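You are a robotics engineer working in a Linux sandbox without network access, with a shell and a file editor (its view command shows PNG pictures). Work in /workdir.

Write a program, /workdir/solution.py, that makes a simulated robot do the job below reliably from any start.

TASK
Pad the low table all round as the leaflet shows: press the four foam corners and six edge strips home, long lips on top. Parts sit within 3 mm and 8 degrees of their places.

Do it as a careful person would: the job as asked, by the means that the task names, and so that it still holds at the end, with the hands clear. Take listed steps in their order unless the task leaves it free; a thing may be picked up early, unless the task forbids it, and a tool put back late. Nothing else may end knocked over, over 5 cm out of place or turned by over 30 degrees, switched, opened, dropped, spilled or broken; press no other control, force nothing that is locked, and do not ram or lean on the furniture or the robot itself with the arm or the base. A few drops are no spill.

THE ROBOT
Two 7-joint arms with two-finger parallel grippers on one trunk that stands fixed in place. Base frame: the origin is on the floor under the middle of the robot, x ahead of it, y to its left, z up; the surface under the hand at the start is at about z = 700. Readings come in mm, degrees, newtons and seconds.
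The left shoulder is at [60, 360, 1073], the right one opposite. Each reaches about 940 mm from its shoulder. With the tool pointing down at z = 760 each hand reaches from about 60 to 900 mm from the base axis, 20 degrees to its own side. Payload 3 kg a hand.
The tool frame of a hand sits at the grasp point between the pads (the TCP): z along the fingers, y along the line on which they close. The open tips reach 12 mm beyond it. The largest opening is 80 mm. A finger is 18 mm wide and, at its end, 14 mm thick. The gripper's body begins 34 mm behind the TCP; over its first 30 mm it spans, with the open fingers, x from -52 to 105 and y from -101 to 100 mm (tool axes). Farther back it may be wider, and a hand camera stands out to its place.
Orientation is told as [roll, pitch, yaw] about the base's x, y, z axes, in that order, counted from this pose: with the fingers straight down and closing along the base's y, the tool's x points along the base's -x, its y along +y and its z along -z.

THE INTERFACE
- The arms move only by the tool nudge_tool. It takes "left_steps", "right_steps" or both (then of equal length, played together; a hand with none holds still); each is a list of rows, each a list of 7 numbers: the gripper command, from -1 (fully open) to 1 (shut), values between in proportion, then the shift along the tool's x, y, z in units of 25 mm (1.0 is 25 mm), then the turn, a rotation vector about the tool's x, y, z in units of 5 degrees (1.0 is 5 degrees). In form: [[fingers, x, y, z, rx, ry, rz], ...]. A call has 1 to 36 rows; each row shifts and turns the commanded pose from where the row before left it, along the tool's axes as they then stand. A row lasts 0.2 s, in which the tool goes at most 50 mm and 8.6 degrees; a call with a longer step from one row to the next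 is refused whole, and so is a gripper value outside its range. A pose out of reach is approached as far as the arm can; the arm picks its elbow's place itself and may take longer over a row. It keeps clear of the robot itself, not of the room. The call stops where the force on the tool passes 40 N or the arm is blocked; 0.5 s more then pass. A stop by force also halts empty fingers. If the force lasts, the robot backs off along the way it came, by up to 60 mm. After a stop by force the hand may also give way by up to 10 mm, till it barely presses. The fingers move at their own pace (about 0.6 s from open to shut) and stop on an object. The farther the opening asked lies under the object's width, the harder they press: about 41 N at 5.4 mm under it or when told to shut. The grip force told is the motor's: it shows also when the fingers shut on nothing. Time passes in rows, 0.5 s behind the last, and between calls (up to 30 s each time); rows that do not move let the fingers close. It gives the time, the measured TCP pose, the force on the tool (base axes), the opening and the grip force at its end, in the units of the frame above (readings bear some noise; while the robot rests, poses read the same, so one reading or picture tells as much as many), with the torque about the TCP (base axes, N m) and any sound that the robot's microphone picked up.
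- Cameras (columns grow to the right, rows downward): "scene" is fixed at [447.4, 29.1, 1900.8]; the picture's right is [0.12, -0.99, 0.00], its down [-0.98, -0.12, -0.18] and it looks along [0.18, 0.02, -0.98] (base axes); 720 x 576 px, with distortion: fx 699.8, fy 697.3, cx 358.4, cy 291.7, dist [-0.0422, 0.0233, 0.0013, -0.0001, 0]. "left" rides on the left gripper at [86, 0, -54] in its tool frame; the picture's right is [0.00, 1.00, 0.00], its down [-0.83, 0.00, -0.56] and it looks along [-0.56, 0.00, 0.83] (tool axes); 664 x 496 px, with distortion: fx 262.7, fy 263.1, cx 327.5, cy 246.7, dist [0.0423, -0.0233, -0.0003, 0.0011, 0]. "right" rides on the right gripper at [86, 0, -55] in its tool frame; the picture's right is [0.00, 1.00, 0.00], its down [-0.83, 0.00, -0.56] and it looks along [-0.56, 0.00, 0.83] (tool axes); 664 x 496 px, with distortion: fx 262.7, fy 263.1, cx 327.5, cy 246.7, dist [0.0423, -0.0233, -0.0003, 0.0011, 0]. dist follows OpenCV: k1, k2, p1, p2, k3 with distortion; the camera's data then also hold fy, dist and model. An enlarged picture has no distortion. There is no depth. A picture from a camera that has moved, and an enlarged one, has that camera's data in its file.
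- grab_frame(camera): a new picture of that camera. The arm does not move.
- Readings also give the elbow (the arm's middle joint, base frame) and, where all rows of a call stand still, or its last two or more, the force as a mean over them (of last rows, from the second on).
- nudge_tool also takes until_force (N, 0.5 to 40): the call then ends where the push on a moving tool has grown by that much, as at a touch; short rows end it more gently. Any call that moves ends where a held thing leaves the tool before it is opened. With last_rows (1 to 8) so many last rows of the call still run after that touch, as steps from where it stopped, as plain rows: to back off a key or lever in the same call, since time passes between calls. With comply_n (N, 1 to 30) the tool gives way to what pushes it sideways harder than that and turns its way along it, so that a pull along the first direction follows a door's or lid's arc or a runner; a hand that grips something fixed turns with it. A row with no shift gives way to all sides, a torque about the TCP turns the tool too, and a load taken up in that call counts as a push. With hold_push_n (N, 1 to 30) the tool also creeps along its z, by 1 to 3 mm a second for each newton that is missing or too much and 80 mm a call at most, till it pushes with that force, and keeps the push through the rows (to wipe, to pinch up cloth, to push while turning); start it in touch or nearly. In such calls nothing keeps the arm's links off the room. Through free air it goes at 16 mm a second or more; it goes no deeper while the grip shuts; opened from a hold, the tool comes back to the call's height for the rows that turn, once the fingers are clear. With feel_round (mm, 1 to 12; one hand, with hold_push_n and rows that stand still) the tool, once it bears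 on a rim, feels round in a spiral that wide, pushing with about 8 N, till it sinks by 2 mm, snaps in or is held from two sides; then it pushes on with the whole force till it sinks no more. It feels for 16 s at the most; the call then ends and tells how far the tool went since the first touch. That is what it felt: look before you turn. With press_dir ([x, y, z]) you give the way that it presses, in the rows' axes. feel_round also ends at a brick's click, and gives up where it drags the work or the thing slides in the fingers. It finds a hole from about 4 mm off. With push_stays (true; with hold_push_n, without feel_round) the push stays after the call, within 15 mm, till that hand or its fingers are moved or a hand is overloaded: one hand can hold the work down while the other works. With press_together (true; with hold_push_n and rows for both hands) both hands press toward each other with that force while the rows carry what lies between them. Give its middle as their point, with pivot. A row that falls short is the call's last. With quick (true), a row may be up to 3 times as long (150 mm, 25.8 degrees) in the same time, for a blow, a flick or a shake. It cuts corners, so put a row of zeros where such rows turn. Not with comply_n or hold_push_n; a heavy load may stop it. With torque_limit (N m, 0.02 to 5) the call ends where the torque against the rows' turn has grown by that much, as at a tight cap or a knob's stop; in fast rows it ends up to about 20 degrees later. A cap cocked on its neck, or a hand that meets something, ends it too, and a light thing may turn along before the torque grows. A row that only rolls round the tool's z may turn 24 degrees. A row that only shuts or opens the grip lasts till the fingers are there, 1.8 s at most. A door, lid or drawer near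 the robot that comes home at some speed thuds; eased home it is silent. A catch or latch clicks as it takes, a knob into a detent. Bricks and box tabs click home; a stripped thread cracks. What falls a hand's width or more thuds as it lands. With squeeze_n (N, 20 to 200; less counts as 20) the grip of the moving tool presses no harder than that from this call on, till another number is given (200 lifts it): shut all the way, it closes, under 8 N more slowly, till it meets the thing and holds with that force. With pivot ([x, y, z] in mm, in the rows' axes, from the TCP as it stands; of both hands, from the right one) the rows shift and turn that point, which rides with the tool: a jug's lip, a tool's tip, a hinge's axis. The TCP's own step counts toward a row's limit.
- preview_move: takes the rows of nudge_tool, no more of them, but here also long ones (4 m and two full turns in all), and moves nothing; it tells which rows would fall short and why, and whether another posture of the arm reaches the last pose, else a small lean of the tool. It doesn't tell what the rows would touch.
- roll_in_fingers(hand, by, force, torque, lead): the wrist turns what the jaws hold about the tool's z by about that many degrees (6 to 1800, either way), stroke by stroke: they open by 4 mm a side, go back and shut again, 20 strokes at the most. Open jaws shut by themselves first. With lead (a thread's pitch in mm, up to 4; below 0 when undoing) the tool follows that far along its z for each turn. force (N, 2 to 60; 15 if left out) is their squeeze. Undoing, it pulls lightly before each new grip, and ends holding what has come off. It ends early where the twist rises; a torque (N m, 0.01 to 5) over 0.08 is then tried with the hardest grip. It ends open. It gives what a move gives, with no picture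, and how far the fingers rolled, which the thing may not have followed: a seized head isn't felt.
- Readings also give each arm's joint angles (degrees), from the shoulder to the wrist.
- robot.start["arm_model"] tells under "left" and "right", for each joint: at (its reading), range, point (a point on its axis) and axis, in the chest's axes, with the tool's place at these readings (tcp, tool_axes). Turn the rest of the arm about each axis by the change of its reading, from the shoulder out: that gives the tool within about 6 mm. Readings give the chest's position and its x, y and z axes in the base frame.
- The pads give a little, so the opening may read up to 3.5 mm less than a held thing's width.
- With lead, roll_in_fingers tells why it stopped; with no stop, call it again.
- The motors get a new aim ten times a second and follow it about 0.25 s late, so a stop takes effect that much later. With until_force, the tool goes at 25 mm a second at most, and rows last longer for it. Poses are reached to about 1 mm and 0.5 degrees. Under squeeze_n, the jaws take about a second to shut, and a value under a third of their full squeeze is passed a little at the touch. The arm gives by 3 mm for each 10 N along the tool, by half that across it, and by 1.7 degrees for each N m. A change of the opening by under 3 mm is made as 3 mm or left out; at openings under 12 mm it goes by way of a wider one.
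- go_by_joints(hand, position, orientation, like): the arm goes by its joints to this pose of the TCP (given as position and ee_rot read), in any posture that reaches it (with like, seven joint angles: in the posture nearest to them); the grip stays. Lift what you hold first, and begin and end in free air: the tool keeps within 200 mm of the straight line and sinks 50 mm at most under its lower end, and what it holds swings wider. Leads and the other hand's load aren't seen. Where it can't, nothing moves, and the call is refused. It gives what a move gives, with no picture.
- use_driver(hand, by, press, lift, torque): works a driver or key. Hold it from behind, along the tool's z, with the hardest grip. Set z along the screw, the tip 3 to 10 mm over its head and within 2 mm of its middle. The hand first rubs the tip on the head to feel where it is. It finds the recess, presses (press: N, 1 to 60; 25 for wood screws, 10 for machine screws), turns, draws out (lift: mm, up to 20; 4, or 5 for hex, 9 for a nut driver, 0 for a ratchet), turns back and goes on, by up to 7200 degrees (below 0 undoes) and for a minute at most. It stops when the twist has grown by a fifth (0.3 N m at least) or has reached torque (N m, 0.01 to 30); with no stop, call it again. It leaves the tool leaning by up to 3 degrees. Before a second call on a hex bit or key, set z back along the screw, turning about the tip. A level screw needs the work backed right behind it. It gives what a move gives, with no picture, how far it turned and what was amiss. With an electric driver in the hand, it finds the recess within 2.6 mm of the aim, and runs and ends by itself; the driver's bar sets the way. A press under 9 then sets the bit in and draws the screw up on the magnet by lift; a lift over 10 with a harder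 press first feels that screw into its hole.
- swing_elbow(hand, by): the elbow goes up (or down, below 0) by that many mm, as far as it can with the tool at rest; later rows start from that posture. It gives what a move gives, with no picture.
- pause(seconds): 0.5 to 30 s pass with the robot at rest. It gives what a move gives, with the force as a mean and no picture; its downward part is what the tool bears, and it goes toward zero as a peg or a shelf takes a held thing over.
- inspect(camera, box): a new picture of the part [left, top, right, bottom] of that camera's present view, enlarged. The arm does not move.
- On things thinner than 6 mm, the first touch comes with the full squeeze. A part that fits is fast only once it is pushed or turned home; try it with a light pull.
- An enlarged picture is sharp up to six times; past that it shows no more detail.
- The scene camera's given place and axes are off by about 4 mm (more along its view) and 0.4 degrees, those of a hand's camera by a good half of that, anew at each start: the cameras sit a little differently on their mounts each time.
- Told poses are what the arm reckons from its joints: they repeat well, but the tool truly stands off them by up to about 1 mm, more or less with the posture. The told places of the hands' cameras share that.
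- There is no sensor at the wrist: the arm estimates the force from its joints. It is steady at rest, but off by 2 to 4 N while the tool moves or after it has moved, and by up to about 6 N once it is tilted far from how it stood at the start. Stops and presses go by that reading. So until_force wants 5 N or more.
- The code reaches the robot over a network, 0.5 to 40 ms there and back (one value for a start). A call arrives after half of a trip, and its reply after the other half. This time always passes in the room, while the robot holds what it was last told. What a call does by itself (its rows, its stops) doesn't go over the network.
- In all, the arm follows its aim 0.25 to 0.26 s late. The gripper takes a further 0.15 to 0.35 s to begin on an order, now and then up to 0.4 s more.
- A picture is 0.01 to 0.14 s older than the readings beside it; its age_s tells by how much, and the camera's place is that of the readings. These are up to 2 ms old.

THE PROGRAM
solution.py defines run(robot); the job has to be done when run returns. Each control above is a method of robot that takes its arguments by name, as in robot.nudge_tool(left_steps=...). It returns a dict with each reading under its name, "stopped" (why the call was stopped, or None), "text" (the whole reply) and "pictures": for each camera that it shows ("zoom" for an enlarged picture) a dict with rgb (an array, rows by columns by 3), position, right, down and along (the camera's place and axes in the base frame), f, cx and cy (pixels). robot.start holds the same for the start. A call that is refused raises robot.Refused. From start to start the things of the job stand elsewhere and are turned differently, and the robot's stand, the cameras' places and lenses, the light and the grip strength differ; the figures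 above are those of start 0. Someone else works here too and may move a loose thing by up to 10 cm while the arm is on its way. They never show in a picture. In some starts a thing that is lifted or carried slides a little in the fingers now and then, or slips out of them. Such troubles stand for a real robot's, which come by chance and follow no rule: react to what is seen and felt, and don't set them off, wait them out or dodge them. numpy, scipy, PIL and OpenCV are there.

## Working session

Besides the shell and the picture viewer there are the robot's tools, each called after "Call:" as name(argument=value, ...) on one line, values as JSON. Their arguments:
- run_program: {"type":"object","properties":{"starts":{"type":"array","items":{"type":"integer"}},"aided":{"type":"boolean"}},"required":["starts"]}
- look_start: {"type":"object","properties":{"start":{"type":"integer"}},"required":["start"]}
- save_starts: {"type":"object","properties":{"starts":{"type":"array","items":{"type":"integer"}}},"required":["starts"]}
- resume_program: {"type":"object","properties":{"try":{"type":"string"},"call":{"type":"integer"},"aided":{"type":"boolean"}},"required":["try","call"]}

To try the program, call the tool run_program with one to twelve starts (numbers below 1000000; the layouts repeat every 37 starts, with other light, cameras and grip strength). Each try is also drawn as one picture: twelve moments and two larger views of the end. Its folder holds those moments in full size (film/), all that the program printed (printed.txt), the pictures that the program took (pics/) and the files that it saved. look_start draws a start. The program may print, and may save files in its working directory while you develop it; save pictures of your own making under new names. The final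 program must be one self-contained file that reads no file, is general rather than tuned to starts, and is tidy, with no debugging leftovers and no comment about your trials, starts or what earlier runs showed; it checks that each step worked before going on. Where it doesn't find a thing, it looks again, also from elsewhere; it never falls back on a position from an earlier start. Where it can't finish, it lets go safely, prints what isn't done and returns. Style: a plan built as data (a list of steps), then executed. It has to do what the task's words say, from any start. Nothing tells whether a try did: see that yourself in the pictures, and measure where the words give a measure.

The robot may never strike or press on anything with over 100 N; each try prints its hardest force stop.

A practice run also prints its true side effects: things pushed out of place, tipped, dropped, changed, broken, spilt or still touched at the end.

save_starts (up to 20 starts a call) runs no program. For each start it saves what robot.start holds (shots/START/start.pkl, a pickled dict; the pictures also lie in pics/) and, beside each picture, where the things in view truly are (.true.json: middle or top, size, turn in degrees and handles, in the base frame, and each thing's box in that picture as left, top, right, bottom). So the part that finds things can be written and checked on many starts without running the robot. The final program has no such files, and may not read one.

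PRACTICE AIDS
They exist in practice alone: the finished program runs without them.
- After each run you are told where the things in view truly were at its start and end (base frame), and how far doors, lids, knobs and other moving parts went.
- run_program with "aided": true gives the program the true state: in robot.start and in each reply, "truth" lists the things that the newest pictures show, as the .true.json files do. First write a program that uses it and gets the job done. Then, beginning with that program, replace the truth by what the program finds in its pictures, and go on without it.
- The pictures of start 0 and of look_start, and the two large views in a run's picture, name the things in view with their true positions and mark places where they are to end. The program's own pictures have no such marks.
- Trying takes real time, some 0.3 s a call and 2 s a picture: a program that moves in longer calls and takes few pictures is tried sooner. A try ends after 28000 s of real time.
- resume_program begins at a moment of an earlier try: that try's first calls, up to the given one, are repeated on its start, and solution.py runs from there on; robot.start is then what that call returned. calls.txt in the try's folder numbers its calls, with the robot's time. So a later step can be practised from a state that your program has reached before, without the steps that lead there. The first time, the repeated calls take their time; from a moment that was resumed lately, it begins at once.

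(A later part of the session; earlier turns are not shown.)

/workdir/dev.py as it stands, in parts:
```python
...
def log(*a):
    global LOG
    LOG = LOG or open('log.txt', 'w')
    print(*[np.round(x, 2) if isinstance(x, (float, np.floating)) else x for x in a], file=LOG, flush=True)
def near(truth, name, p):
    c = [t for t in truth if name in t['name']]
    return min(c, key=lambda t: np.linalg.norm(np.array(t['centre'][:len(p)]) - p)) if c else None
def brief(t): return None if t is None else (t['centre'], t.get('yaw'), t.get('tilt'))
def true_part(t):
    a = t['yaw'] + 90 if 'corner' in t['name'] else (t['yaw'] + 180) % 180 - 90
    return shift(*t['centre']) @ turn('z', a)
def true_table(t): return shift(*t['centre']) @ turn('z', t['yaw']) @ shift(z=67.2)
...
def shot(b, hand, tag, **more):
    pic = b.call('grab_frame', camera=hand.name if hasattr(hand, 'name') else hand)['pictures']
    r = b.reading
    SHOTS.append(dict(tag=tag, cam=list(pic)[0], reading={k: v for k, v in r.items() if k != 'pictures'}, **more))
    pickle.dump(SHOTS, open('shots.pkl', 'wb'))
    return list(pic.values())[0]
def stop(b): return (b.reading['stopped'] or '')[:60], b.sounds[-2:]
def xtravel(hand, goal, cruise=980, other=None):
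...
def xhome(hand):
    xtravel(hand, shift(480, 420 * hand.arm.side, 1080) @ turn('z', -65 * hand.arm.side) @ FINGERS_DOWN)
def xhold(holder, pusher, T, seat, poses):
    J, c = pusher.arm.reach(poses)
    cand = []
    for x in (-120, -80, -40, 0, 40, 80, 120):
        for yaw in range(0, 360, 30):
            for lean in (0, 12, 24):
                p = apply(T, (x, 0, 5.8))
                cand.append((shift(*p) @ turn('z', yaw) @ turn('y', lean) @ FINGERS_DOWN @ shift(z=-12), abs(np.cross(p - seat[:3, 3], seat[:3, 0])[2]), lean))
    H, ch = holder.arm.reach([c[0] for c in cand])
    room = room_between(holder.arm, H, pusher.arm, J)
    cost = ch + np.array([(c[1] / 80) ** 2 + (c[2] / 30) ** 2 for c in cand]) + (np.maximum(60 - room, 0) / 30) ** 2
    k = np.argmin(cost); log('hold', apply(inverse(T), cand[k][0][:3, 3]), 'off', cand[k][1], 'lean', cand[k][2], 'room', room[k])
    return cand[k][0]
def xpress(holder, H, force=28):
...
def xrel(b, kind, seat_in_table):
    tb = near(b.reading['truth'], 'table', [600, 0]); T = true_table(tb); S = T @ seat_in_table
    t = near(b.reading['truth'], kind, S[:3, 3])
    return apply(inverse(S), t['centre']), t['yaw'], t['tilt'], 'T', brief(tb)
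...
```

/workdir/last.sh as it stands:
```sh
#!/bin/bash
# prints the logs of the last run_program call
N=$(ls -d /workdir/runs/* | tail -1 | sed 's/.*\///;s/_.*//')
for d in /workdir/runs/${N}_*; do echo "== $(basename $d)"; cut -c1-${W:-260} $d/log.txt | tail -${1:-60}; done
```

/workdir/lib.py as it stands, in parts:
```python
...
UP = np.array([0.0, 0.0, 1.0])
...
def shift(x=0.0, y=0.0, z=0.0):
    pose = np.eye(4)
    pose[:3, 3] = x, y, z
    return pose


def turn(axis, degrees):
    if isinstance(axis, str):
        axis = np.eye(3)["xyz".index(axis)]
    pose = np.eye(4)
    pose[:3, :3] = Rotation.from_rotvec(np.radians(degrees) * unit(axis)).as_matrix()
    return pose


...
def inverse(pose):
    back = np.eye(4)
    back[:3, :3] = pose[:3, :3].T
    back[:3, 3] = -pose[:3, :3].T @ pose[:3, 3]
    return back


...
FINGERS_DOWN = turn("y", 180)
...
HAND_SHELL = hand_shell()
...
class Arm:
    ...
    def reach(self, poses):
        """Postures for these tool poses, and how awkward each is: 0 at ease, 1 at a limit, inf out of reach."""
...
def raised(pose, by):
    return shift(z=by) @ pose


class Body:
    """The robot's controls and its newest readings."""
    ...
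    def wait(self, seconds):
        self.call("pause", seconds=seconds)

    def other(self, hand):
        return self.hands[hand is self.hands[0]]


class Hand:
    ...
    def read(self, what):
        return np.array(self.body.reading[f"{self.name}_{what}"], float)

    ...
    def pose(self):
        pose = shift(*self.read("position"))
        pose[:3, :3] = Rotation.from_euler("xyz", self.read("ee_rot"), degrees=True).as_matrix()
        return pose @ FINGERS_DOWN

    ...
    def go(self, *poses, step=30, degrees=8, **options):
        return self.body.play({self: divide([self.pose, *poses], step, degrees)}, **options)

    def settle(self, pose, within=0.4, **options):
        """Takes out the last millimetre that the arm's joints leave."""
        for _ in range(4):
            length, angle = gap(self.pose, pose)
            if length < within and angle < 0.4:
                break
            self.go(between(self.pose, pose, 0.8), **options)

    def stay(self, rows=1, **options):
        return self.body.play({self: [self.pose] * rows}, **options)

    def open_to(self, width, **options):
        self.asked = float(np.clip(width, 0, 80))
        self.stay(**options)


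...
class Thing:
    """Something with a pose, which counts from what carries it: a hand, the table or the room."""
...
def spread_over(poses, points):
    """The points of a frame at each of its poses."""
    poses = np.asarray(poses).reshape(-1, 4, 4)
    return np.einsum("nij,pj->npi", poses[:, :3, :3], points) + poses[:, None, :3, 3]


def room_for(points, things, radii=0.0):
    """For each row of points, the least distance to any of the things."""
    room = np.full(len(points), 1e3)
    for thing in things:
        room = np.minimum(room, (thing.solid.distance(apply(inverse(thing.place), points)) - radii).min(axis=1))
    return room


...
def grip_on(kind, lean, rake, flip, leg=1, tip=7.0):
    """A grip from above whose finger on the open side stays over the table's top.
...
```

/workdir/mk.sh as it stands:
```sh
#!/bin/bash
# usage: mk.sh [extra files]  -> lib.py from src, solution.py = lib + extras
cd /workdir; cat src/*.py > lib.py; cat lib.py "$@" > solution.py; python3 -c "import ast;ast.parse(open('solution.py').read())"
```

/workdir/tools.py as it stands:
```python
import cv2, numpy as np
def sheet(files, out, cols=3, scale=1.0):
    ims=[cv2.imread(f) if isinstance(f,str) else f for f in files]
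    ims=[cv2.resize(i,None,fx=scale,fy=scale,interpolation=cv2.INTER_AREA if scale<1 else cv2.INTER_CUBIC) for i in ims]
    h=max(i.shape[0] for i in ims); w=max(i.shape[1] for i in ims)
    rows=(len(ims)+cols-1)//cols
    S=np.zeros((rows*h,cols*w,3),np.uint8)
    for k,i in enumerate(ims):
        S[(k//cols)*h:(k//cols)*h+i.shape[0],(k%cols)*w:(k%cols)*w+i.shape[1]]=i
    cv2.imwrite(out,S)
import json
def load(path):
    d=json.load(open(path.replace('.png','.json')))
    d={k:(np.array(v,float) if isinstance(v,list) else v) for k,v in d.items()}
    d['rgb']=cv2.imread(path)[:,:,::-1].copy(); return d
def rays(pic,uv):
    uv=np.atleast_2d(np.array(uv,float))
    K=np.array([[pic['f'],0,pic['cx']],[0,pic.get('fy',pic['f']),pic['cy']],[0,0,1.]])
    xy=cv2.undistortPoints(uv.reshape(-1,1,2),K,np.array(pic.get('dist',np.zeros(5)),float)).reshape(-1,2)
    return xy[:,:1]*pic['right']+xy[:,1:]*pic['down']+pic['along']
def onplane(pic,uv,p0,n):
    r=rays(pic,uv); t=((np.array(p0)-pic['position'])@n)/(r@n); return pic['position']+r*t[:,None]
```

```bash
cd /workdir; python3 -c "
from tools import *
import glob,pickle
S=pickle.load(open('runs/014_start36/shots.pkl','rb'))
f=sorted(glob.glob('runs/014_start36/pics/*.png'))[3:]
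print(len(S),len(f))
for i,s in enumerate(S):
    c=s['cam']
    if c!='scene': print(i,s['tag'],c,s['reading'][c+'_opening'],s['reading'][c+'_gripper_force'],end=' | ')
sheet([f[i] for i in (0,1,2,4,26,27,28,30,32)],'pics/a.png',3,0.8)"
```

```text
35 35
0 pre left 80.1 0.1 | 1 gripped left 62.6 1.6 | 2 over left 62.6 1.4 | 3 over left 62.3 1.4 | 4 level left 65.5 13.7 | 5 in left 65.5 13.9 | 6 in left 65.5 13.1 | 7 released left 78.0 0.1 | 8 pressed left 0.0 25.6 | 9 pre right 79.4 0.1 | 10 gripped right 61.9 2.0 | 11 over right 61.9 1.9 | 12 over right 61.9 1.5 | 13 level right 66.5 16.3 | 14 in right 66.8 20.9 | 15 in right 66.8 20.3 | 16 released right 78.0 0.1 | 17 pressed right 0.0 25.3 | 18 pre left 52.1 0.1 | 19 gripped left 31.8 2.0 | 20 over left 31.8 2.7 | 21 over left 31.8 2.4 | 22 level left 31.8 2.6 | 23 in left 36.0 14.9 | 24 in left 36.0 14.9 | 25 released left 47.9 0.0 | 26 pre right 51.4 0.1 | 27 gripped right 32.2 2.6 | 28 over right 32.2 1.5 | 29 over right 32.2 2.4 | 30 level right 32.2 2.0 | 31 in right 35.7 16.0 | 32 in right 35.7 15.5 | 33 released right 47.6 0.1 | 
```

View /workdir/pics/a.png

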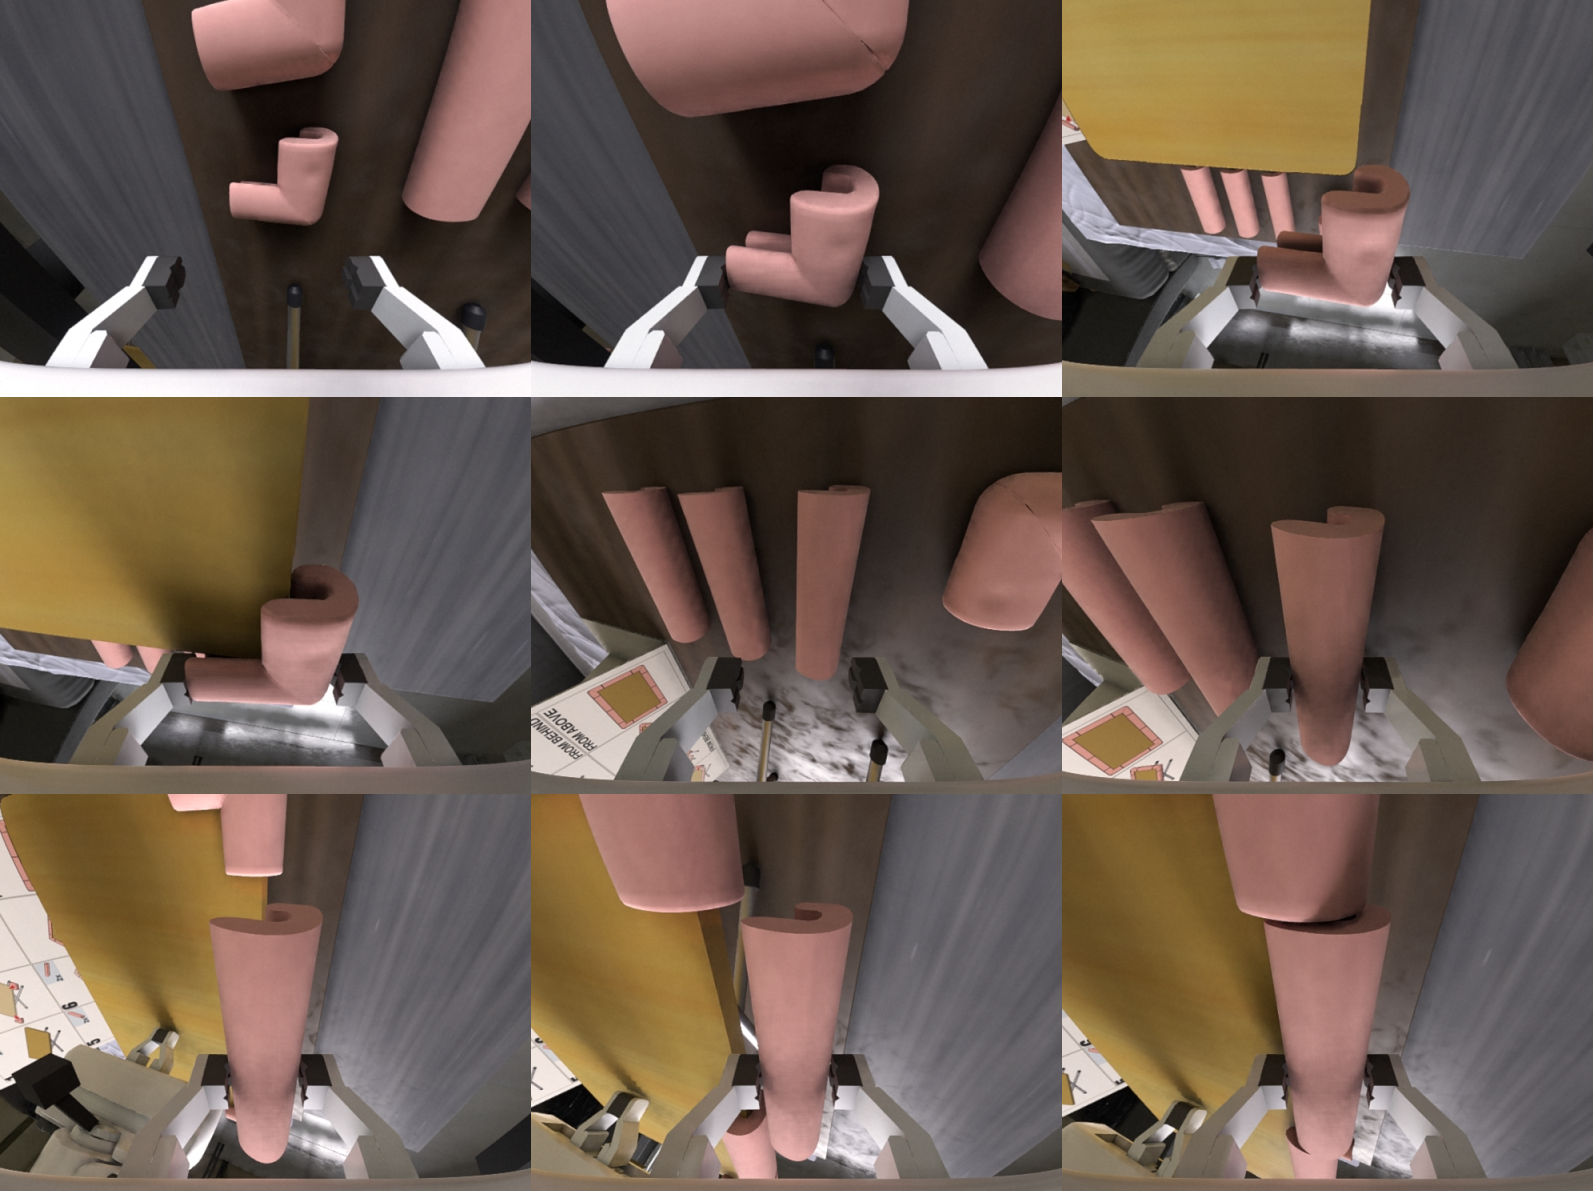

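```bash
cd /workdir; grep -n "grab_frame" runs/014_start36/calls.txt | tail -8 | cut -c1-100; sed -n 166,170p runs/014_start36/calls.txt | cut -c1-150; python3 - <<'EOF'
import pickle,numpy as np
s=pickle.load(open('shots/36/start.pkl','rb'))
def l(x): return np.round(np.array(x,float),5).tolist()
m={h:{k:l(v) for k,v in s['arm_model'][h].items()} for h in ('left','right')}
open('dev.py','a').write(f"\nARM_MODEL = {m!r}\n")
EOF
cat > body.py <<'EOF'
def run(robot):
    log([k for k in robot.start if not k.startswith(('left', 'right'))])
    robot.start.setdefault('arm_model', ARM_MODEL)
    b = Body(robot); L, Rt = b.hands; hand = Rt; kind = 'strip'
    seat0 = shift(69.9, -119.1) @ turn('z', 90)
    g = grip_on('strip', 20, 0, 1); hand.asked = g.width - 6.5; L.asked = 0
    P40 = hand.pose
    seat = P40 @ inverse(g.pose) @ shift(40)
    log(seat[:3, 3], seat[:3, 0])
    for dy, dz, yaw, roll in [(2, 0, 0, 0), (-2, 0, 0, 0), (3.5, 0, 0, 0), (0, 2.5, 0, 0), (0, -2.5, 0, 0), (0, 0, 3, 0), (0, 0, 0, 2), (0, 5, 0, 0), (-5, 0, 0, 0), (0, -4.5, 0, 0)]:
        at_ = lambda d: seat @ shift(-d, dy, dz) @ turn('z', yaw) @ turn('x', roll) @ g.pose
        hand.go(at_(40), step=3); hand.settle(at_(40)); f0 = hand.force
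        log('TEST', dy, dz, yaw, roll, xrel(b, kind, seat0), hand.opening)
        for d in (28, 18, 10, 4):
            ok = hand.go(at_(d), step=3, until_force=12)
            log('  ', d, ok, b.sounds, 'F', seat[:3, :3].T @ (hand.force - f0), 'at', (inverse(seat) @ hand.pose @ inverse(g.pose))[:3, 3], xrel(b, kind, seat0)[:3], hand.opening)
            if b.sounds: return
            if not ok: break
        hand.go(at_(40), step=4, until_force=12)
EOF
./mk.sh dev.py body.py
```

```text
158:158 212.3 s grab_frame
168:168 231.0 s grab_frame
170:170 232.2 s grab_frame
176:176 236.9 s grab_frame
180:180 242.0 s grab_frame
183:183 243.9 s grab_frame
189:189 249.6 s grab_frame
193:193 260.5 s grab_frame
166 226.8 s nudge_tool
167 231.0 s nudge_tool
168 231.0 s grab_frame
169 232.2 s nudge_tool
170 232.2 s grab_frame
```

Call:
resume_program(try="014_start36", call=175, aided=true)

```text
start 36: the program ran to its end; ended at 343 s after 89 calls; force stops 0; side effects: low strip1 is still touched; picture: runs/015_start36/film.png
truly, at the start (base frame, mm): low table middle [710.0, 80.0, 788.0], turned -90.0 degrees; foam corner piece middle [618.0, 355.0, 732.0], turned 41.0 degrees; foam corner piece middle [617.0, -206.0, 732.0], turned 44.0 degrees; foam corner piece middle [617.0, -304.0, 732.0], turned 47.0 degrees; foam corner piece middle [616.0, 449.0, 732.0], turned 50.0 degrees; foam edge strip middle [711.0, 415.0, 732.0], turned -88.0 degrees; foam edge strip middle [711.0, -255.0, 732.0], turned -93.0 degrees; foam edge strip middle [783.0, 415.0, 732.0], turned -91.0 degrees; foam edge strip middle [783.0, -255.0, 732.0], turned -88.0 degrees; foam edge strip middle [855.0, 415.0, 732.0], turned -93.0 degrees; foam edge strip middle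 [855.0, -255.0, 732.0], turned -91.0 degrees; sponge middle [572.0, -435.0, 716.0]
truly, at the end (base frame, mm): low table middle [735.0, 78.0, 788.0], turned -89.0 degrees; foam corner piece middle [622.0, 258.0, 855.0], turned -134.0 degrees; foam corner piece middle [627.0, -103.0, 855.0], turned -44.0 degrees; foam corner piece middle [617.0, -304.0, 732.0], turned 47.0 degrees; foam corner piece middle [616.0, 449.0, 732.0], turned 50.0 degrees; foam edge strip middle [614.0, 148.0, 855.0], turned -89.0 degrees; foam edge strip middle [569.0, 10.0, 849.0], turned -91.0 degrees; foam edge strip middle [783.0, 415.0, 732.0], turned -91.0 degrees; foam edge strip middle [783.0, -255.0, 732.0], turned -88.0 degrees; foam edge strip middle [855.0, 414.0, 732.0], turned -93.0 degrees; foam edge strip middle [855.0, -255.0, 732.0], turned -91.0 degrees; dark work board middle [835.0, 80.0, 707.0], turned -90.0 degrees; guard leaflet middle [1029.0, 80.0, 848.0], turned -90.0 degrees
```

```bash
cd /workdir; ./last.sh 80 | sed 's/array//g; s/  */ /g'
```

```text
== 015_start36
['stopped', 'text', 'time', 'chest position', 'chest axes', 'truth', 'pictures', 'arm_model']
[594.2 9. 855. ] [ 1. -0. -0.]
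TEST 2 0 0 0 (([-40.7, 2.1, -0.2]), -91.0, 93, 'T', ([715.0, 77.0, 788.0], -91.0, 0)) 32.2
 28 True [] F [-1.7 -0.3 -0.5] at [-27.4 2.7 0.3] (([-27.7, 2.3, -0.2]), -91.0, 94) 35.7
 18 True [] F [-7.5 0.8 3.6] at [-20.2 2.5 1.2] (([-21.7, 2.4, 0.8]), -89.0, 96) 35.3
 10 False [] F [-1.3 0.7 1. ] at [-17.1 1.9 1.1] (([-20.7, 2.4, 0.8]), -89.0, 97) 35.7
TEST -2 0 0 0 (([-43.7, -2. , -0.2]), -89.0, 97, 'T', ([718.0, 77.0, 788.0], -91.0, 0)) 35.3
 28 True [] F [-2.6 1.1 -0.2] at [-28.1 -1.6 -0. ] (([-31.7, -0.7, -0.2]), -89.0, 97) 35.3
 18 True [] F [-3.1 1.9 -0.8] at [-18.2 -1.7 0.1] (([-21.7, -1.6, -0.2]), -90.0, 97) 35.3
 10 True [] F [-2.5 2.4 -0.9] at [-9.9 -2.6 -0.7] (([-13.7, -2.4, -1.2]), -91.0, 97) 35.3
 4 True [] F [-2.9 -0.3 -0.8] at [-3.5 -1.6 -0.3] (([-6.7, -1.3, -0.2]), -91.0, 98) 35.3
TEST 3.5 0 0 0 (([-44.8, 3. , -0.2]), -92.0, 98, 'T', ([718.0, 77.0, 788.0], -91.0, 0)) 35.0
 28 True [] F [-1.2 -1.8 0.4] at [-27.6 4.3 0.4] (([-30.8, 4.3, 0.8]), -91.0, 98) 35.0
 18 True [] F [-1.2 -1. 1.2] at [-18.1 2.7 0.3] (([-21.8, 3.4, -0.2]), -89.0, 100) 34.6
 10 True [] F [-7.8 -2. 1.6] at [-12.6 4.6 -0.6] (([-19.8, 3.5, -0.2]), -88.0, 102) 34.6
 4 True [] F [-8.8 -0.7 -0. ] at [-4.6 3.1 -1.1] (([-20.9, 4.9, -0.2]), -87.0, 103) 35.0
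TEST 0 2.5 0 0 (([-55.9, 2.9, 2.8]), -89.0, 103, 'T', ([729.0, 78.0, 788.0], -90.0, 0)) 34.3
 28 True [] F [-0.9 -0.1 -1.9] at [-28.4 -0.6 2.1] (([-43.9, 1.9, 2.8]), -89.0, 103) 34.3
 18 True [] F [-0.2 0.4 0.1] at [-18.1 0.4 2.9] (([-33.9, 2.9, 2.8]), -88.0, 103) 34.3
 10 True [] F [-1. 0.7 -0.3] at [-10. -0.2 2.6] (([-25.9, 1.9, 2.8]), -89.0, 104) 34.3
 4 True [] F [-4.5 -1. -2.8] at [-5.5 -0.1 1.4] (([-20.9, 1.9, 1.8]), -87.0, 104) 34.3
TEST 0 -2.5 0 0 (([-54.9, 2.9, -2.2]), -88.0, 105, 'T', ([729.0, 78.0, 788.0], -90.0, 0)) 34.3
 28 True [] F [-0.8 0.8 -0.8] at [-27.9 -0.1 -2.3] (([-43.9, 2.9, -2.2]), -88.0, 105) 34.3
 18 True [] F [-1.8 0.3 -0. ] at [-18.8 0.5 -2.5] (([-34.9, 2.9, -2.2]), -88.0, 105) 34.3
 10 True [] F [-2.5 0.1 0.9] at [-9.6 0.2 -2.1] (([-24.9, 2.9, -2.2]), -88.0, 105) 34.3
 4 False [] F [-3. -0.7 2.2] at [-6.3 -0.3 -1.1] (([-22.9, 1.9, -1.2]), -88.0, 105) 33.9
TEST 0 0 3 0 (([-56.9, 1.9, 0.8]), -85.0, 106, 'T', ([730.0, 78.0, 788.0], -90.0, 0)) 33.9
 28 True [] F [-1.4 -1.6 -0.7] at [-27.6 0.3 -0.3] (([-44.9, 2.9, -0.2]), -86.0, 105) 33.9
 18 True [] F [-2.6 -2.5 -0.2] at [-18.1 -0.6 -0.3] (([-34.9, 1.9, -0.2]), -85.0, 105) 33.9
 10 True [] F [-1.2 -2.1 0.3] at [-10.4 0.4 0.4] (([-26.9, 2.9, 0.8]), -86.0, 105) 33.9
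 4 True [] F [-1.6 -3.1 1.4] at [-3.9 0.4 0.6] (([-20.9, 2.9, 0.8]), -86.0, 105) 33.9
TEST 0 0 0 2 (([-56.9, 2.9, -0.2]), -89.0, 105, 'T', ([730.0, 78.0, 788.0], -90.0, 0)) 33.9
 28 True [] F [-1.1 -0.5 -0.6] at [-28.3 0.1 0.7] (([-44.9, 2.9, 0.8]), -89.0, 105) 33.9
 18 True [] F [ 1.6 -0.8 0. ] at [-18.2 -0. 0.4] (([-34.9, 2.9, 0.8]), -89.0, 105) 33.9
 10 True [] F [1.1 0.9 0.2] at [-9.6 0.3 -0.3] (([-25.9, 2.9, -0.2]), -89.0, 105) 33.9
 4 True [] F [-2.2 0.3 -2.3] at [-5.2 -0.7 -0.9] (([-22.9, 1.9, -0.2]), -88.0, 106) 33.9
TEST 0 5 0 0 (([-57.9, 3.9, 5.8]), -88.0, 106, 'T', ([731.0, 78.0, 788.0], -90.0, 0)) 33.9
 28 True [] F [-0.8 1.3 0.5] at [-27.6 0.3 5.5] (([-44.9, 2.9, 5.8]), -88.0, 106) 33.9
 18 True [] F [-0.5 1.1 0.7] at [-18.7 -0.1 5.2] (([-35.9, 2.9, 5.8]), -88.0, 106) 33.9
 10 True [] F [-0.9 3.2 0.3] at [-9.6 -0.4 5.1] (([-26.9, 1.9, 5.8]), -88.0, 106) 33.9
 4 True [] F [-2.7 -0.3 -0. ] at [-5.2 0.1 4.6] (([-22.9, 2.9, 4.8]), -87.0, 107) 33.9
TEST -5 0 0 0 (([-57.9, -2.1, -0.2]), -88.0, 107, 'T', ([731.0, 78.0, 788.0], -90.0, 0)) 33.9
 28 True [] F [-0.6 -1.5 1.8] at [-27.7 -4.6 -0.1] (([-44.9, -2.1, -0.2]), -87.0, 107) 33.9
 18 True [] F [-1.1 -0.7 0.5] at [-17.9 -5.1 0.4] (([-35.9, -2.1, 0.8]), -88.0, 107) 33.9
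 10 True [] F [-2.5 -0.3 -0.3] at [-10.1 -4.5 0.2] (([-27.9, -2.1, 0.8]), -90.0, 108) 33.6
 4 True [] F [-2. 0.1 0.6] at [-3.7 -5. -0.3] (([-20.9, -3.1, -0.2]), -93.0, 110) 33.2
TEST 0 -4.5 0 0 (([-56.9, 1.9, -4.2]), -93.0, 111, 'T', ([731.0, 78.0, 788.0], -90.0, 0)) 33.2
 28 True [] F [-0.9 0.1 0.9] at [-27.6 0.3 -4.3] (([-44.9, 2.9, -4.2]), -93.0, 111) 33.2
 18 True [] F [ 0.4 -0.8 0.8] at [-17.9 0.3 -5. ] (([-34.9, 2.9, -5.2]), -93.0, 110) 33.2
 10 True [] F [-2.1 -0.9 4.8] at [-9.8 0.4 -3.1] (([-27.9, 1.9, -3.2]), -91.0, 111) 33.2
 4 True [] F [-5.4 -2.7 8.5] at [-5. -0.2 -2.9] (([-27.1, 4.4, -3.2]), -91.0, 112) 32.9
```

```bash
cd /workdir; grep -n "" runs/014_start36/calls.txt | sed -n 186,191p | cut -c1-60; cat > body.py <<'EOF'
def run(robot):
    b = Body(robot); L, Rt = b.hands; hand = Rt
    tb = lambda: brief(near(b.reading['truth'], 'table', [600, 0]))
    T = true_table(near(b.reading['truth'], 'table', [600, 0]))
    seat = T @ shift(69.9, -119.1) @ turn('z', 90)
    P = seat @ shift(-17.2 - 9, 0, 2) @ FINGERS_DOWN
    opts = [P, P @ turn('z', 180)]; P = opts[int(np.argmin(hand.arm.reach(opts)[1]))]
    pp = lambda d, z=0: shift(*(-d * seat[:3, 0] + z * UP)) @ P
    hand.asked = 0; L.asked = 0; xtravel(hand, pp(15, 50), cruise=900); hand.go(pp(15), step=5, until_force=8); hand.settle(pp(15)); f0 = hand.force
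    def trial(tag):
        log(tag, 'holder', L.force, L.pose[:3, 3])
        for d in range(10):
            ok = hand.go(shift(*(2 * seat[:3, 0])) @ hand.pose, step=2)
            log('  ', ok, 'F', hand.force - f0, hand.pose[:3, 3], tb(), 'H', L.force, L.pose[:3, 3])
            if not ok: break
        hand.go(shift(*(-15 * seat[:3, 0])) @ hand.pose, step=5)
    hand.go(pp(3), step=3)
    trial('as is')
    L.go(raised(L.pose, 30), step=10); f1 = L.force
    T = true_table(near(b.reading['truth'], 'table', [600, 0]))
    hand.go(shift(*(6 * seat[:3, 0])) @ hand.pose, step=5)
    log('free', L.force)
    L.go(raised(L.pose, -15), step=10)
    L.stay(8, hold_push_n=30, push_stays=True)
    trial('hold_push')
EOF
./mk.sh dev.py body.py
```

```text
186:186 246.8 s nudge_tool
187:187 248.6 s nudge_tool
188:188 249.5 s nudge_tool
189:189 249.6 s grab_frame
190:190 253.3 s nudge_tool
191:191 254.6 s nudge_tool
```

Call:
resume_program(try="014_start36", call=188, aided=true)

```text
start 36: the program ran to its end; ended at 286 s after 33 calls; force stops 1, the hardest at 40 N; side effects: none; picture: runs/016_start36/film.png
truly, at the start (base frame, mm): low table middle [710.0, 80.0, 788.0], turned -90.0 degrees; foam corner piece middle [618.0, 355.0, 732.0], turned 41.0 degrees; foam corner piece middle [617.0, -206.0, 732.0], turned 44.0 degrees; foam corner piece middle [617.0, -304.0, 732.0], turned 47.0 degrees; foam corner piece middle [616.0, 449.0, 732.0], turned 50.0 degrees; foam edge strip middle [711.0, 415.0, 732.0], turned -88.0 degrees; foam edge strip middle [711.0, -255.0, 732.0], turned -93.0 degrees; foam edge strip middle [783.0, 415.0, 732.0], turned -91.0 degrees; foam edge strip middle [783.0, -255.0, 732.0], turned -88.0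 degrees; foam edge strip middle [855.0, 415.0, 732.0], turned -93.0 degrees; foam edge strip middle [855.0, -255.0, 732.0], turned -91.0 degrees; sponge middle [572.0, -435.0, 716.0]
truly, at the end (base frame, mm): low table middle [736.0, 83.0, 788.0], turned -87.0 degrees; foam corner piece middle [637.0, -103.0, 855.0], turned -42.0 degrees; foam corner piece middle [617.0, -304.0, 732.0], turned 47.0 degrees; foam corner piece middle [616.0, 449.0, 732.0], turned 50.0 degrees; foam edge strip middle [613.0, 146.0, 855.0], turned -87.0 degrees; foam edge strip middle [621.0, 6.0, 855.0], turned -87.0 degrees; foam edge strip middle [783.0, 415.0, 732.0], turned -91.0 degrees; foam edge strip middle [783.0, -255.0, 732.0], turned -88.0 degrees; foam edge strip middle [855.0, 415.0, 732.0], turned -93.0 degrees; foam edge strip middle [855.0, -255.0, 732.0], turned -91.0 degrees; dark work board middle [835.0, 80.0, 707.0], turned -90.0 degrees; guard leaflet middle [1029.0, 80.0, 848.0], turned -90.0 degrees
```

```bash
cd /workdir; ./last.sh 80 | sed 's/array//g; s/  */ /g'
```

```text
== 016_start36
as is holder [-5.9 1.6 26.2] [716.2 121.6 874.8]
 True F [ 0. 0.7 -0.3] [567.6 9.1 857.3] ([716.0, 77.0, 788.0], -91.0, 0) H [-6.4 1.7 26.9] [716.2 121.6 874.8]
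 True F [-3. 0.2 -0.7] [568.6 9.8 856.5] ([716.0, 77.0, 788.0], -91.0, 0) H [-6.1 1.6 26.6] [716.2 121.6 874.8]
 True F [-6.4 -0.5 0.4] [568.7 9.8 856.5] ([716.0, 77.0, 788.0], -91.0, 0) H [-5.9 1.7 26.4] [716.2 121.6 874.8]
 True F [-9.4 -1.6 2.9] [570.9 9. 856.7] ([717.0, 77.0, 788.0], -91.0, 0) H [-2.8 0. 25.1] [717.5 121.7 874.9]
 True F [-12. -1.7 3.4] [571.3 8.9 856.8] ([717.0, 77.0, 788.0], -91.0, 0) H [-1.8 -0.1 24.4] [717.7 121.7 874.9]
 True F [-14.4 -5.3 3.8] [573.5 8.2 856.8] ([719.0, 77.0, 788.0], -90.0, 0) H [ 2.8 0.4 23. ] [718.9 122.1 874.8]
 True F [-15.4 -4.8 4. ] [574.8 8.3 856.9] ([720.0, 78.0, 788.0], -90.0, 0) H [ 7. -0.8 21.8] [719.8 122.4 874.7]
 True F [-15.4 -5.4 4.7] [576.9 8.5 856.9] ([722.0, 78.0, 788.0], -90.0, 0) H [ 7.4 0. 21.8] [719.9 123.1 875. ]
 True F [-14.4 -4.9 3.4] [579.5 7.9 857.2] ([724.0, 79.0, 788.0], -89.0, 0) H [ 8.5 0.8 21.7] [721.1 124. 875. ]
 True F [-19.8 -6.5 4.8] [579.6 7.9 857.3] ([724.0, 79.0, 788.0], -89.0, 0) H [ 8.8 0.9 21.5] [721.1 124. 875. ]
free [ 2.1 0.2 -0.3]
hold_push holder [1.4 0. 0.3] [716.3 120.9 874.9]
 True F [-1.4 -0.1 1.7] [577.7 9.9 856.8] ([722.0, 80.0, 788.0], -89.0, 0) H [1.3 0. 0.3] [716.2 121. 874.8]
 True F [-5.5 -1.5 2.3] [578.2 9.8 856.8] ([722.0, 80.0, 788.0], -89.0, 0) H [ 1.5 -0.1 0.2] [716.2 121. 875. ]
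 True F [-5.4 -1. 1.2] [580.5 9.6 856.8] ([724.0, 80.0, 788.0], -88.0, 0) H [ 1.5 -0.1 0.3] [716.1 120.9 875. ]
 True F [-6.1 -1.5 1.2] [582.4 9.4 857.1] ([726.0, 81.0, 788.0], -88.0, 0) H [ 1.4 -0.2 0.3] [716.1 120.9 875. ]
 True F [-4.3 -1. 2.2] [584.4 9.5 857. ] ([727.0, 81.0, 788.0], -88.0, 0) H [1.4 0. 0.3] [716.2 120.9 875. ]
 True F [-3.5 -1.2 2.5] [587.2 9.4 857.1] ([729.0, 82.0, 788.0], -87.0, 0) H [ 1.2 -0.2 0.3] [716.2 121. 874.9]
 True F [-5. -0.4 3.4] [588.5 9.5 857.1] ([731.0, 82.0, 788.0], -87.0, 0) H [ 1.3 -0.3 0.4] [716.1 120.9 875. ]
 True F [-5.1 -0.9 3.6] [590.9 9.6 857.1] ([733.0, 82.0, 788.0], -87.0, 0) H [ 1.2 -0.3 0.5] [716.1 120.9 875. ]
 True F [-5.6 -0.6 4.1] [592.2 9.7 857.1] ([734.0, 83.0, 788.0], -87.0, 0) H [ 1.2 -0.3 0.4] [716.1 120.9 875. ]
 True F [-6.7 -2.1 3.8] [594.8 9.1 857.2] ([736.0, 83.0, 788.0], -87.0, 0) H [ 1.8 -0.6 1.1] [716.1 120.9 875. ]
```

```bash
cd /workdir; sed -i 's/(c\[1\] \/ 80) \*\* 2/(c[1] \/ 40) ** 2/' dev.py; cat > body.py <<'EOF'
def run(robot):
    b = Body(robot); L, Rt = b.hands
    for h in b.hands: xhome(h)
    truth = robot.start['truth']
    todo = [(L, 'corner', (618, 355), shift(-180.5, -109.3) @ turn('z', 45)),
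            (Rt, 'corner', (617, -206), shift(180.5, -109.3) @ turn('z', 135)),
            (L, 'strip', (711, 415), shift(-69.9, -119.1) @ turn('z', 90)),
            (Rt, 'strip', (711, -255), shift(69.9, -119.1) @ turn('z', 90))]
    for hand, kind, at, seat0 in todo:
        T = true_table(near(b.reading['truth'], 'table', [600, 0])); seat = T @ seat0
        part = true_part(near(truth + b.reading['truth'], kind, at)); holder = b.other(hand)
        grips = [grip_on(kind, 20 if kind == 'strip' else 9, 0, f, l) for f in (1, -1) for l in ((1, -1) if kind == 'corner' else (1,))]
        cost = hand.arm.reach([part @ g.pose for g in grips])[1] + hand.arm.reach([seat @ g.pose for g in grips])[1]
        cost += 100 * (room_for(spread_over([raised(part @ g.pose, z) for g in grips for z in (0, 40, 80)], HAND_SHELL), [Thing('table', T)]).reshape(-1, 3).min(1) < 10)
        g = grips[int(np.argmin(cost))]
        G = part @ g.pose
        hand.asked = min(80, g.width + 14); xtravel(hand, raised(G, 150)); shot(b, hand, 'high', part=part); hand.go(raised(G, 60)); shot(b, hand, 'pre', part=part)
        hand.go(raised(G, 25)); hand.go(G, step=5, until_force=10); hand.settle(G)
        hand.open_to(g.width - 6.5); b.wait(2)
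        shot(b, hand, 'gripped', part=part)
        hand.go(raised(G, 40), step=10)
        xpress(holder, xhold(holder, hand, T, seat, [raised(seat @ shift(-d) @ g.pose, z) for d, z in ((0, 0), (20, 0), (20, 100))]), 30)
        T = true_table(near(b.reading['truth'], 'table', [600, 0])); seat = T @ seat0
        at_ = lambda d, z=0: seat @ shift(-d, 0, z) @ g.pose
        d0 = 19 if kind == 'corner' else 40
        xtravel(hand, at_(d0, 120)); shot(b, hand, 'over', seat=seat)
        hand.go(at_(d0, 30)); shot(b, hand, 'over', seat=seat)
        hand.go(at_(d0), step=5, until_force=8); hand.settle(at_(d0)); shot(b, hand, 'level', seat=seat); f0 = hand.force
        hand.go(at_(14), step=3, until_force=12); hand.settle(at_(14)); hand.go(at_(4), step=2, until_force=12)
        log(hand.name, kind, 'in', stop(b), xrel(b, kind, seat0)[:3], hand.opening, hand.read('gripper_force'))
        hand.open_to(min(80, g.width + 10)); hand.go(raised(hand.pose, 40)); log('released', xrel(b, kind, seat0)[:3]); shot(b, hand, 'released', seat=seat)
        if not b.sounds:
            back = -33.2 if kind == 'corner' else -17.2
            P = seat @ shift(back - 9, 0, 2) @ FINGERS_DOWN
            opts = [P, P @ turn('z', 180)]; P = opts[int(np.argmin(hand.arm.reach(opts)[1]))]
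            pp = lambda d, z=0: shift(*(-d * seat[:3, 0] + z * UP)) @ P
            hand.asked = 0; xtravel(hand, pp(20, 50), cruise=900); hand.go(pp(20), step=5, until_force=8); hand.settle(pp(20)); hand.go(pp(4), step=3); f0 = hand.force
            out = []
            for d in range(26):
                ok = hand.go(shift(*(0.8 * seat[:3, 0])) @ hand.pose)
                out.append(f"{(seat[:3, 0] @ (hand.pose - P)[:3, 3]):.1f}:{-(seat[:3, 0] @ (hand.force - f0)):.0f}N({xrel(b, kind, seat0)[0][0]:.0f})")
                if b.sounds or not ok or -(seat[:3, 0] @ (hand.force - f0)) > 28: break
            log(' '.join(out), b.sounds)
            hand.go(pp(20), pp(20, 50)); shot(b, hand, 'pressed', seat=seat)
        b.sounds.clear()
        xhome(hand); holder.go(raised(holder.pose, 40), step=10); xhome(holder); log('end', xrel(b, kind, seat0))
    shot(b, 'scene', 'end')
EOF
./mk.sh dev.py body.py
```

```text
(no output)
```

Call:
run_program(starts=[73,35,110], aided=true)

```text
start 73: the program crashed; ended at 213 s after 166 calls; force stops 1, the hardest at 40 N; side effects: low table is still touched; picture: runs/017_start73/film.png
truly, at the start (base frame, mm): low table middle [710.0, 80.0, 788.0], turned -90.0 degrees; foam corner piece middle [618.0, 355.0, 732.0], turned 41.0 degrees; foam corner piece middle [617.0, -206.0, 732.0], turned 44.0 degrees; foam corner piece middle [617.0, -304.0, 732.0], turned 47.0 degrees; foam corner piece middle [616.0, 449.0, 732.0], turned 50.0 degrees; foam edge strip middle [711.0, 415.0, 732.0], turned -88.0 degrees; foam edge strip middle [711.0, -255.0, 732.0], turned -93.0 degrees; foam edge strip middle [783.0, 415.0, 732.0], turned -91.0 degrees; foam edge strip middle [783.0, -255.0,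 732.0], turned -88.0 degrees; foam edge strip middle [855.0, 415.0, 732.0], turned -93.0 degrees; foam edge strip middle [855.0, -255.0, 732.0], turned -91.0 degrees
truly, at the end (base frame, mm): low table middle [710.0, 80.0, 788.0], turned -90.0 degrees; foam corner piece middle [601.0, 260.0, 855.0], turned -135.0 degrees; foam corner piece middle [601.0, -100.0, 855.0], turned -45.0 degrees; foam corner piece middle [617.0, -304.0, 732.0], turned 47.0 degrees; foam corner piece middle [616.0, 449.0, 732.0], turned 50.0 degrees; foam edge strip middle [591.0, 151.0, 855.0], turned -90.0 degrees; foam edge strip middle [711.0, -255.0, 732.0], turned -93.0 degrees; foam edge strip middle [783.0, 415.0, 732.0], turned -91.0 degrees; foam edge strip middle [855.0, 415.0, 732.0], turned -93.0 degrees; dark work board middle [835.0, 80.0, 707.0], turned -90.0 degrees; guard leaflet middle [1029.0, 80.0, 848.0], turned -90.0 degrees
Traceback (most recent call last):
  File "solution.py", line 646, in run
    xhome(hand); holder.go(raised(holder.pose, 40), step=10); xhome(holder); log('end', xrel(b, kind, seat0))
    ~~~~~^^^^^^
  File "solution.py", line 567, in xhome
    xtravel(hand, shift(480, 420 * hand.arm.side, 1080) @ turn('z', -65 * hand.arm.side) @ FINGERS_DOWN)
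    ~~~~~~~^^^^^^^^^^^^^^^^^^^^^^^^^^^^^^^^^^^^^^^^^^^^^^^^^^^^^^^^^^^^^^^^^^^^^^^^^^^^^^^^^^^^^^^^^^^^^
  File "solution.py", line 565, in xtravel
    raise Trouble('no route')
<run_path>.Trouble: no route

start 35: the program crashed; ended at 20 s after 17 calls; force stops 0; side effects: low guard0 is still touched; picture: runs/017_start35/film.png
truly, at the start (base frame, mm): low table middle [710.0, 80.0, 788.0], turned -90.0 degrees; foam corner piece middle [618.0, 355.0, 732.0], turned 41.0 degrees; foam corner piece middle [617.0, -206.0, 732.0], turned 44.0 degrees; foam corner piece middle [617.0, -304.0, 732.0], turned 47.0 degrees; foam corner piece middle [616.0, 449.0, 732.0], turned 50.0 degrees; foam edge strip middle [711.0, 415.0, 732.0], turned -88.0 degrees; foam edge strip middle [711.0, -255.0, 732.0], turned -93.0 degrees; foam edge strip middle [783.0, 415.0, 732.0], turned -91.0 degrees; foam edge strip middle [783.0, -255.0, 732.0], turned -88.0 degrees; foam edge strip middle [855.0, 415.0, 732.0], turned -93.0 degrees; foam edge strip middle [855.0, -255.0, 732.0], turned -91.0 degrees; sponge middle [572.0, -435.0, 716.0]; spare corner guard middle [609.0, -539.0, 719.0], turned -134.0 degrees
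truly, at the end (base frame, mm): low table middle [710.0, 80.0, 788.0], turned -90.0 degrees; foam corner piece middle [617.0, 354.0, 772.0], turned 42.0 degrees; foam corner piece middle [617.0, -206.0, 732.0], turned 44.0 degrees; foam corner piece middle [617.0, -304.0, 732.0], turned 47.0 degrees; foam corner piece middle [616.0, 449.0, 732.0], turned 50.0 degrees; foam edge strip middle [711.0, 415.0, 732.0], turned -88.0 degrees; foam edge strip middle [711.0, -255.0, 732.0], turned -93.0 degrees; foam edge strip middle [783.0, 415.0, 732.0], turned -91.0 degrees; foam edge strip middle [783.0, -255.0, 732.0], turned -88.0 degrees; foam edge strip middle [855.0, 415.0, 732.0], turned -93.0 degrees; foam edge strip middle [855.0, -255.0, 732.0], turned -91.0 degrees; dark work board middle [835.0, 80.0, 707.0], turned -90.0 degrees; sponge middle [572.0, -435.0, 716.0]; spare corner guard middle [609.0, -539.0, 719.0], turned -134.0 degrees; guard tray middle [655.0, -595.0, 717.0], turned -90.0 degrees
Traceback (most recent call last):
  File "solution.py", line 622, in run
    xpress(holder, xhold(holder, hand, T, seat, [raised(seat @ shift(-d) @ g.pose, z) for d, z in ((0, 0), (20, 0), (20, 100))]), 30)
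    ~~~~~~^^^^^^^^^^^^^^^^^^^^^^^^^^^^^^^^^^^^^^^^^^^^^^^^^^^^^^^^^^^^^^^^^^^^^^^^^^^^^^^^^^^^^^^^^^^^^^^^^^^^^^^^^^^^^^^^^^^^^^^^^^^
  File "solution.py", line 583, in xpress
    xtravel(holder, raised(H, 40)); holder.go(raised(H, 12)); f0 = holder.force
    ~~~~~~~^^^^^^^^^^^^^^^^^^^^^^^
  File "solution.py", line 563, in xtravel
    if not hand.body.play({hand: way}): raise Trouble(hand.body.reading['stopped'])
                                        ^^^^^^^^^^^^^^^^^^^^^^^^^^^^^^^^^^^^^^^^^^^
<run_path>.Trouble: stopped in row 1 (left hand): the held thing left the tool; the commanded pose is now the measured one

start 110: the program crashed; ended at 221 s after 179 calls; force stops 1, the hardest at 40 N; side effects: low table is still touched; picture: runs/017_start110/film.png
truly, at the start (base frame, mm): low table middle [710.0, 80.0, 788.0], turned -90.0 degrees; foam corner piece middle [618.0, 355.0, 732.0], turned 41.0 degrees; foam corner piece middle [617.0, -206.0, 732.0], turned 44.0 degrees; foam corner piece middle [617.0, -304.0, 732.0], turned 47.0 degrees; foam corner piece middle [616.0, 449.0, 732.0], turned 50.0 degrees; foam edge strip middle [711.0, 415.0, 732.0], turned -88.0 degrees; foam edge strip middle [711.0, -255.0, 732.0], turned -93.0 degrees; foam edge strip middle [783.0, 415.0, 732.0], turned -91.0 degrees; foam edge strip middle [783.0, -255.0, 732.0], turned -88.0 degrees; foam edge strip middle [855.0, 415.0, 732.0], turned -93.0 degrees; foam edge strip middle [855.0, -255.0, 732.0], turned -91.0 degrees
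truly, at the end (base frame, mm): low table middle [718.0, 72.0, 788.0], turned -91.0 degrees; foam corner piece middle [610.0, 253.0, 855.0], turned -136.0 degrees; foam corner piece middle [607.0, -107.0, 855.0], turned -46.0 degrees; foam corner piece middle [617.0, -304.0, 732.0], turned 47.0 degrees; foam corner piece middle [616.0, 449.0, 732.0], turned 50.0 degrees; foam edge strip middle [599.0, 144.0, 855.0], turned -91.0 degrees; foam edge strip middle [711.0, -255.0, 732.0], turned -93.0 degrees; foam edge strip middle [783.0, 415.0, 732.0], turned -91.0 degrees; foam edge strip middle [783.0, -255.0, 732.0], turned -88.0 degrees; foam edge strip middle [855.0, 415.0, 732.0], turned -93.0 degrees; foam edge strip middle [855.0, -255.0, 732.0], turned -91.0 degrees; dark work board middle [835.0, 80.0, 707.0], turned -90.0 degrees; guard leaflet middle [1029.0, 80.0, 848.0], turned -90.0 degrees
Traceback (most recent call last):
  File "solution.py", line 646, in run
    xhome(hand); holder.go(raised(holder.pose, 40), step=10); xhome(holder); log('end', xrel(b, kind, seat0))
    ~~~~~^^^^^^
  File "solution.py", line 567, in xhome
    xtravel(hand, shift(480, 420 * hand.arm.side, 1080) @ turn('z', -65 * hand.arm.side) @ FINGERS_DOWN)
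    ~~~~~~~^^^^^^^^^^^^^^^^^^^^^^^^^^^^^^^^^^^^^^^^^^^^^^^^^^^^^^^^^^^^^^^^^^^^^^^^^^^^^^^^^^^^^^^^^^^^^
  File "solution.py", line 565, in xtravel
    raise Trouble('no route')
<run_path>.Trouble: no route
```

```bash
cd /workdir; W=420 ./last.sh 80 | sed 's/array//g; s/  */ /g' | grep -v "^hold"
```

```text
== 017_start110
held [-7.4 -4.6 24.8] [711. 115.5 875.8] [710. 115.1 872. ]
left corner in ('', []) (([-15.7, 2. , 1.8]), -135.0, 99) 65.3 16.2
released (([-16.6, -1.9, -0.2]), -135.0, 96)
-3.4:1N(-17) -2.6:0N(-15) -1.1:0N(-14) -1.1:0N(-14) -0.1:-0N(-13) 0.7:0N(-12) 2.2:-0N(-11) 3.0:-1N(-10) 2.9:-1N(-10) 4.0:-0N(-9) 4.9:1N(-7) 5.6:0N(-7) 6.8:0N(-6) 7.5:-0N(-5) 7.6:-0N(-5) 8.7:1N(-4) 9.8:1N(-2) 10.6:1N(-2) 10.7:1N(-2) 11.4:4N(-2) 12.1:4N(-0) ['heard: snap']
end (([-0.3, -2.3, -0.2]), -136.0, 90, 'T', ([717.0, 71.0, 788.0], -91.0, 0))
held [-10.5 6.7 27.3] [719.3 35.8 875.5] [718.7 35.2 872. ]
right corner in ('stopped in row 4 (right hand): the force on the tool changed', []) (([-14.3, 5.1, -0.2]), -47.0, 94) 66.5 17.7
released (([-15. , 4.4, -0.2]), -47.0, 90)
-3.1:-1N(-6) -3.0:-1N(-6) -2.0:-1N(-4) -1.1:-1N(-4) 0.0:-3N(-2) 0.5:-1N(-2) 0.8:1N(-2) 1.3:4N(-2) 1.5:5N(-2) 2.2:5N(-2) ['heard: snap']
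end (([ 0.7, -1.3, -0.2]), -46.0, 90, 'T', ([718.0, 72.0, 788.0], -91.0, 0))
held [-12. -6.7 25.6] [718.3 67.1 875.8] [718. 67.1 872. ]
left strip in ('', []) (([-4.1, -0. , -0.2]), -91.0, 90) 35.9 17.9
released (([-4.1, -0. , -0.2]), -91.0, 92)
-3.2:1N(-3) -3.3:1N(-3) -1.8:2N(-2) -1.2:3N(-2) -1.3:3N(-2) -0.1:3N(-1) ['heard: snap']
== 017_start35
== 017_start73
held [-8.6 -6.3 26.9] [710.3 114.9 875.3] [710. 115.1 872. ]
left corner in ('', []) (([-3. , -0.8, -0.2]), -135.0, 90) 66.6 24.7
released (([-3. , -0.8, -0.2]), -135.0, 90)
-2.8:-0N(-3) -2.9:-0N(-3) -1.3:-0N(-2) -0.5:0N(-1) -0.5:1N(-1) -0.2:2N(-1) 1.0:4N(1) ['heard: snap']
end (([ 0.6, -0.1, -0.2]), -135.0, 90, 'T', ([710.0, 80.0, 788.0], -90.0, 0))
held [-8.7 3.7 27.6] [713.2 45. 876.1] [712.4 44.2 872. ]
right corner in ('', []) (([-3. , -0.6, -0.2]), -45.0, 90) 67.0 25.3
released (([-3. , -0.6, -0.2]), -45.0, 90)
-3.4:-0N(-3) -2.8:0N(-3) -1.6:0N(-2) -1.1:0N(-2) -0.6:0N(-1) -0.4:1N(-1) 1.0:2N(1) ['heard: snap']
end (([ 0.6, 0.1, -0.2]), -45.0, 90, 'T', ([710.0, 80.0, 788.0], -90.0, 0))
held [-6.6 -3.3 25.8] [710.4 75.2 875.3] [710. 75.1 872. ]
left strip in ('', []) (([-4.9, 1.1, -0.2]), -90.0, 92) 35.5 21.7
released (([-4.9, 1.1, -0.2]), -90.0, 93)
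-2.8:-0N(-4) -2.4:-0N(-3) -1.7:-0N(-2) -0.7:0N(-1) -0.4:1N(-1) -0.2:3N(-1) 0.9:4N(0) ['heard: snap']
```

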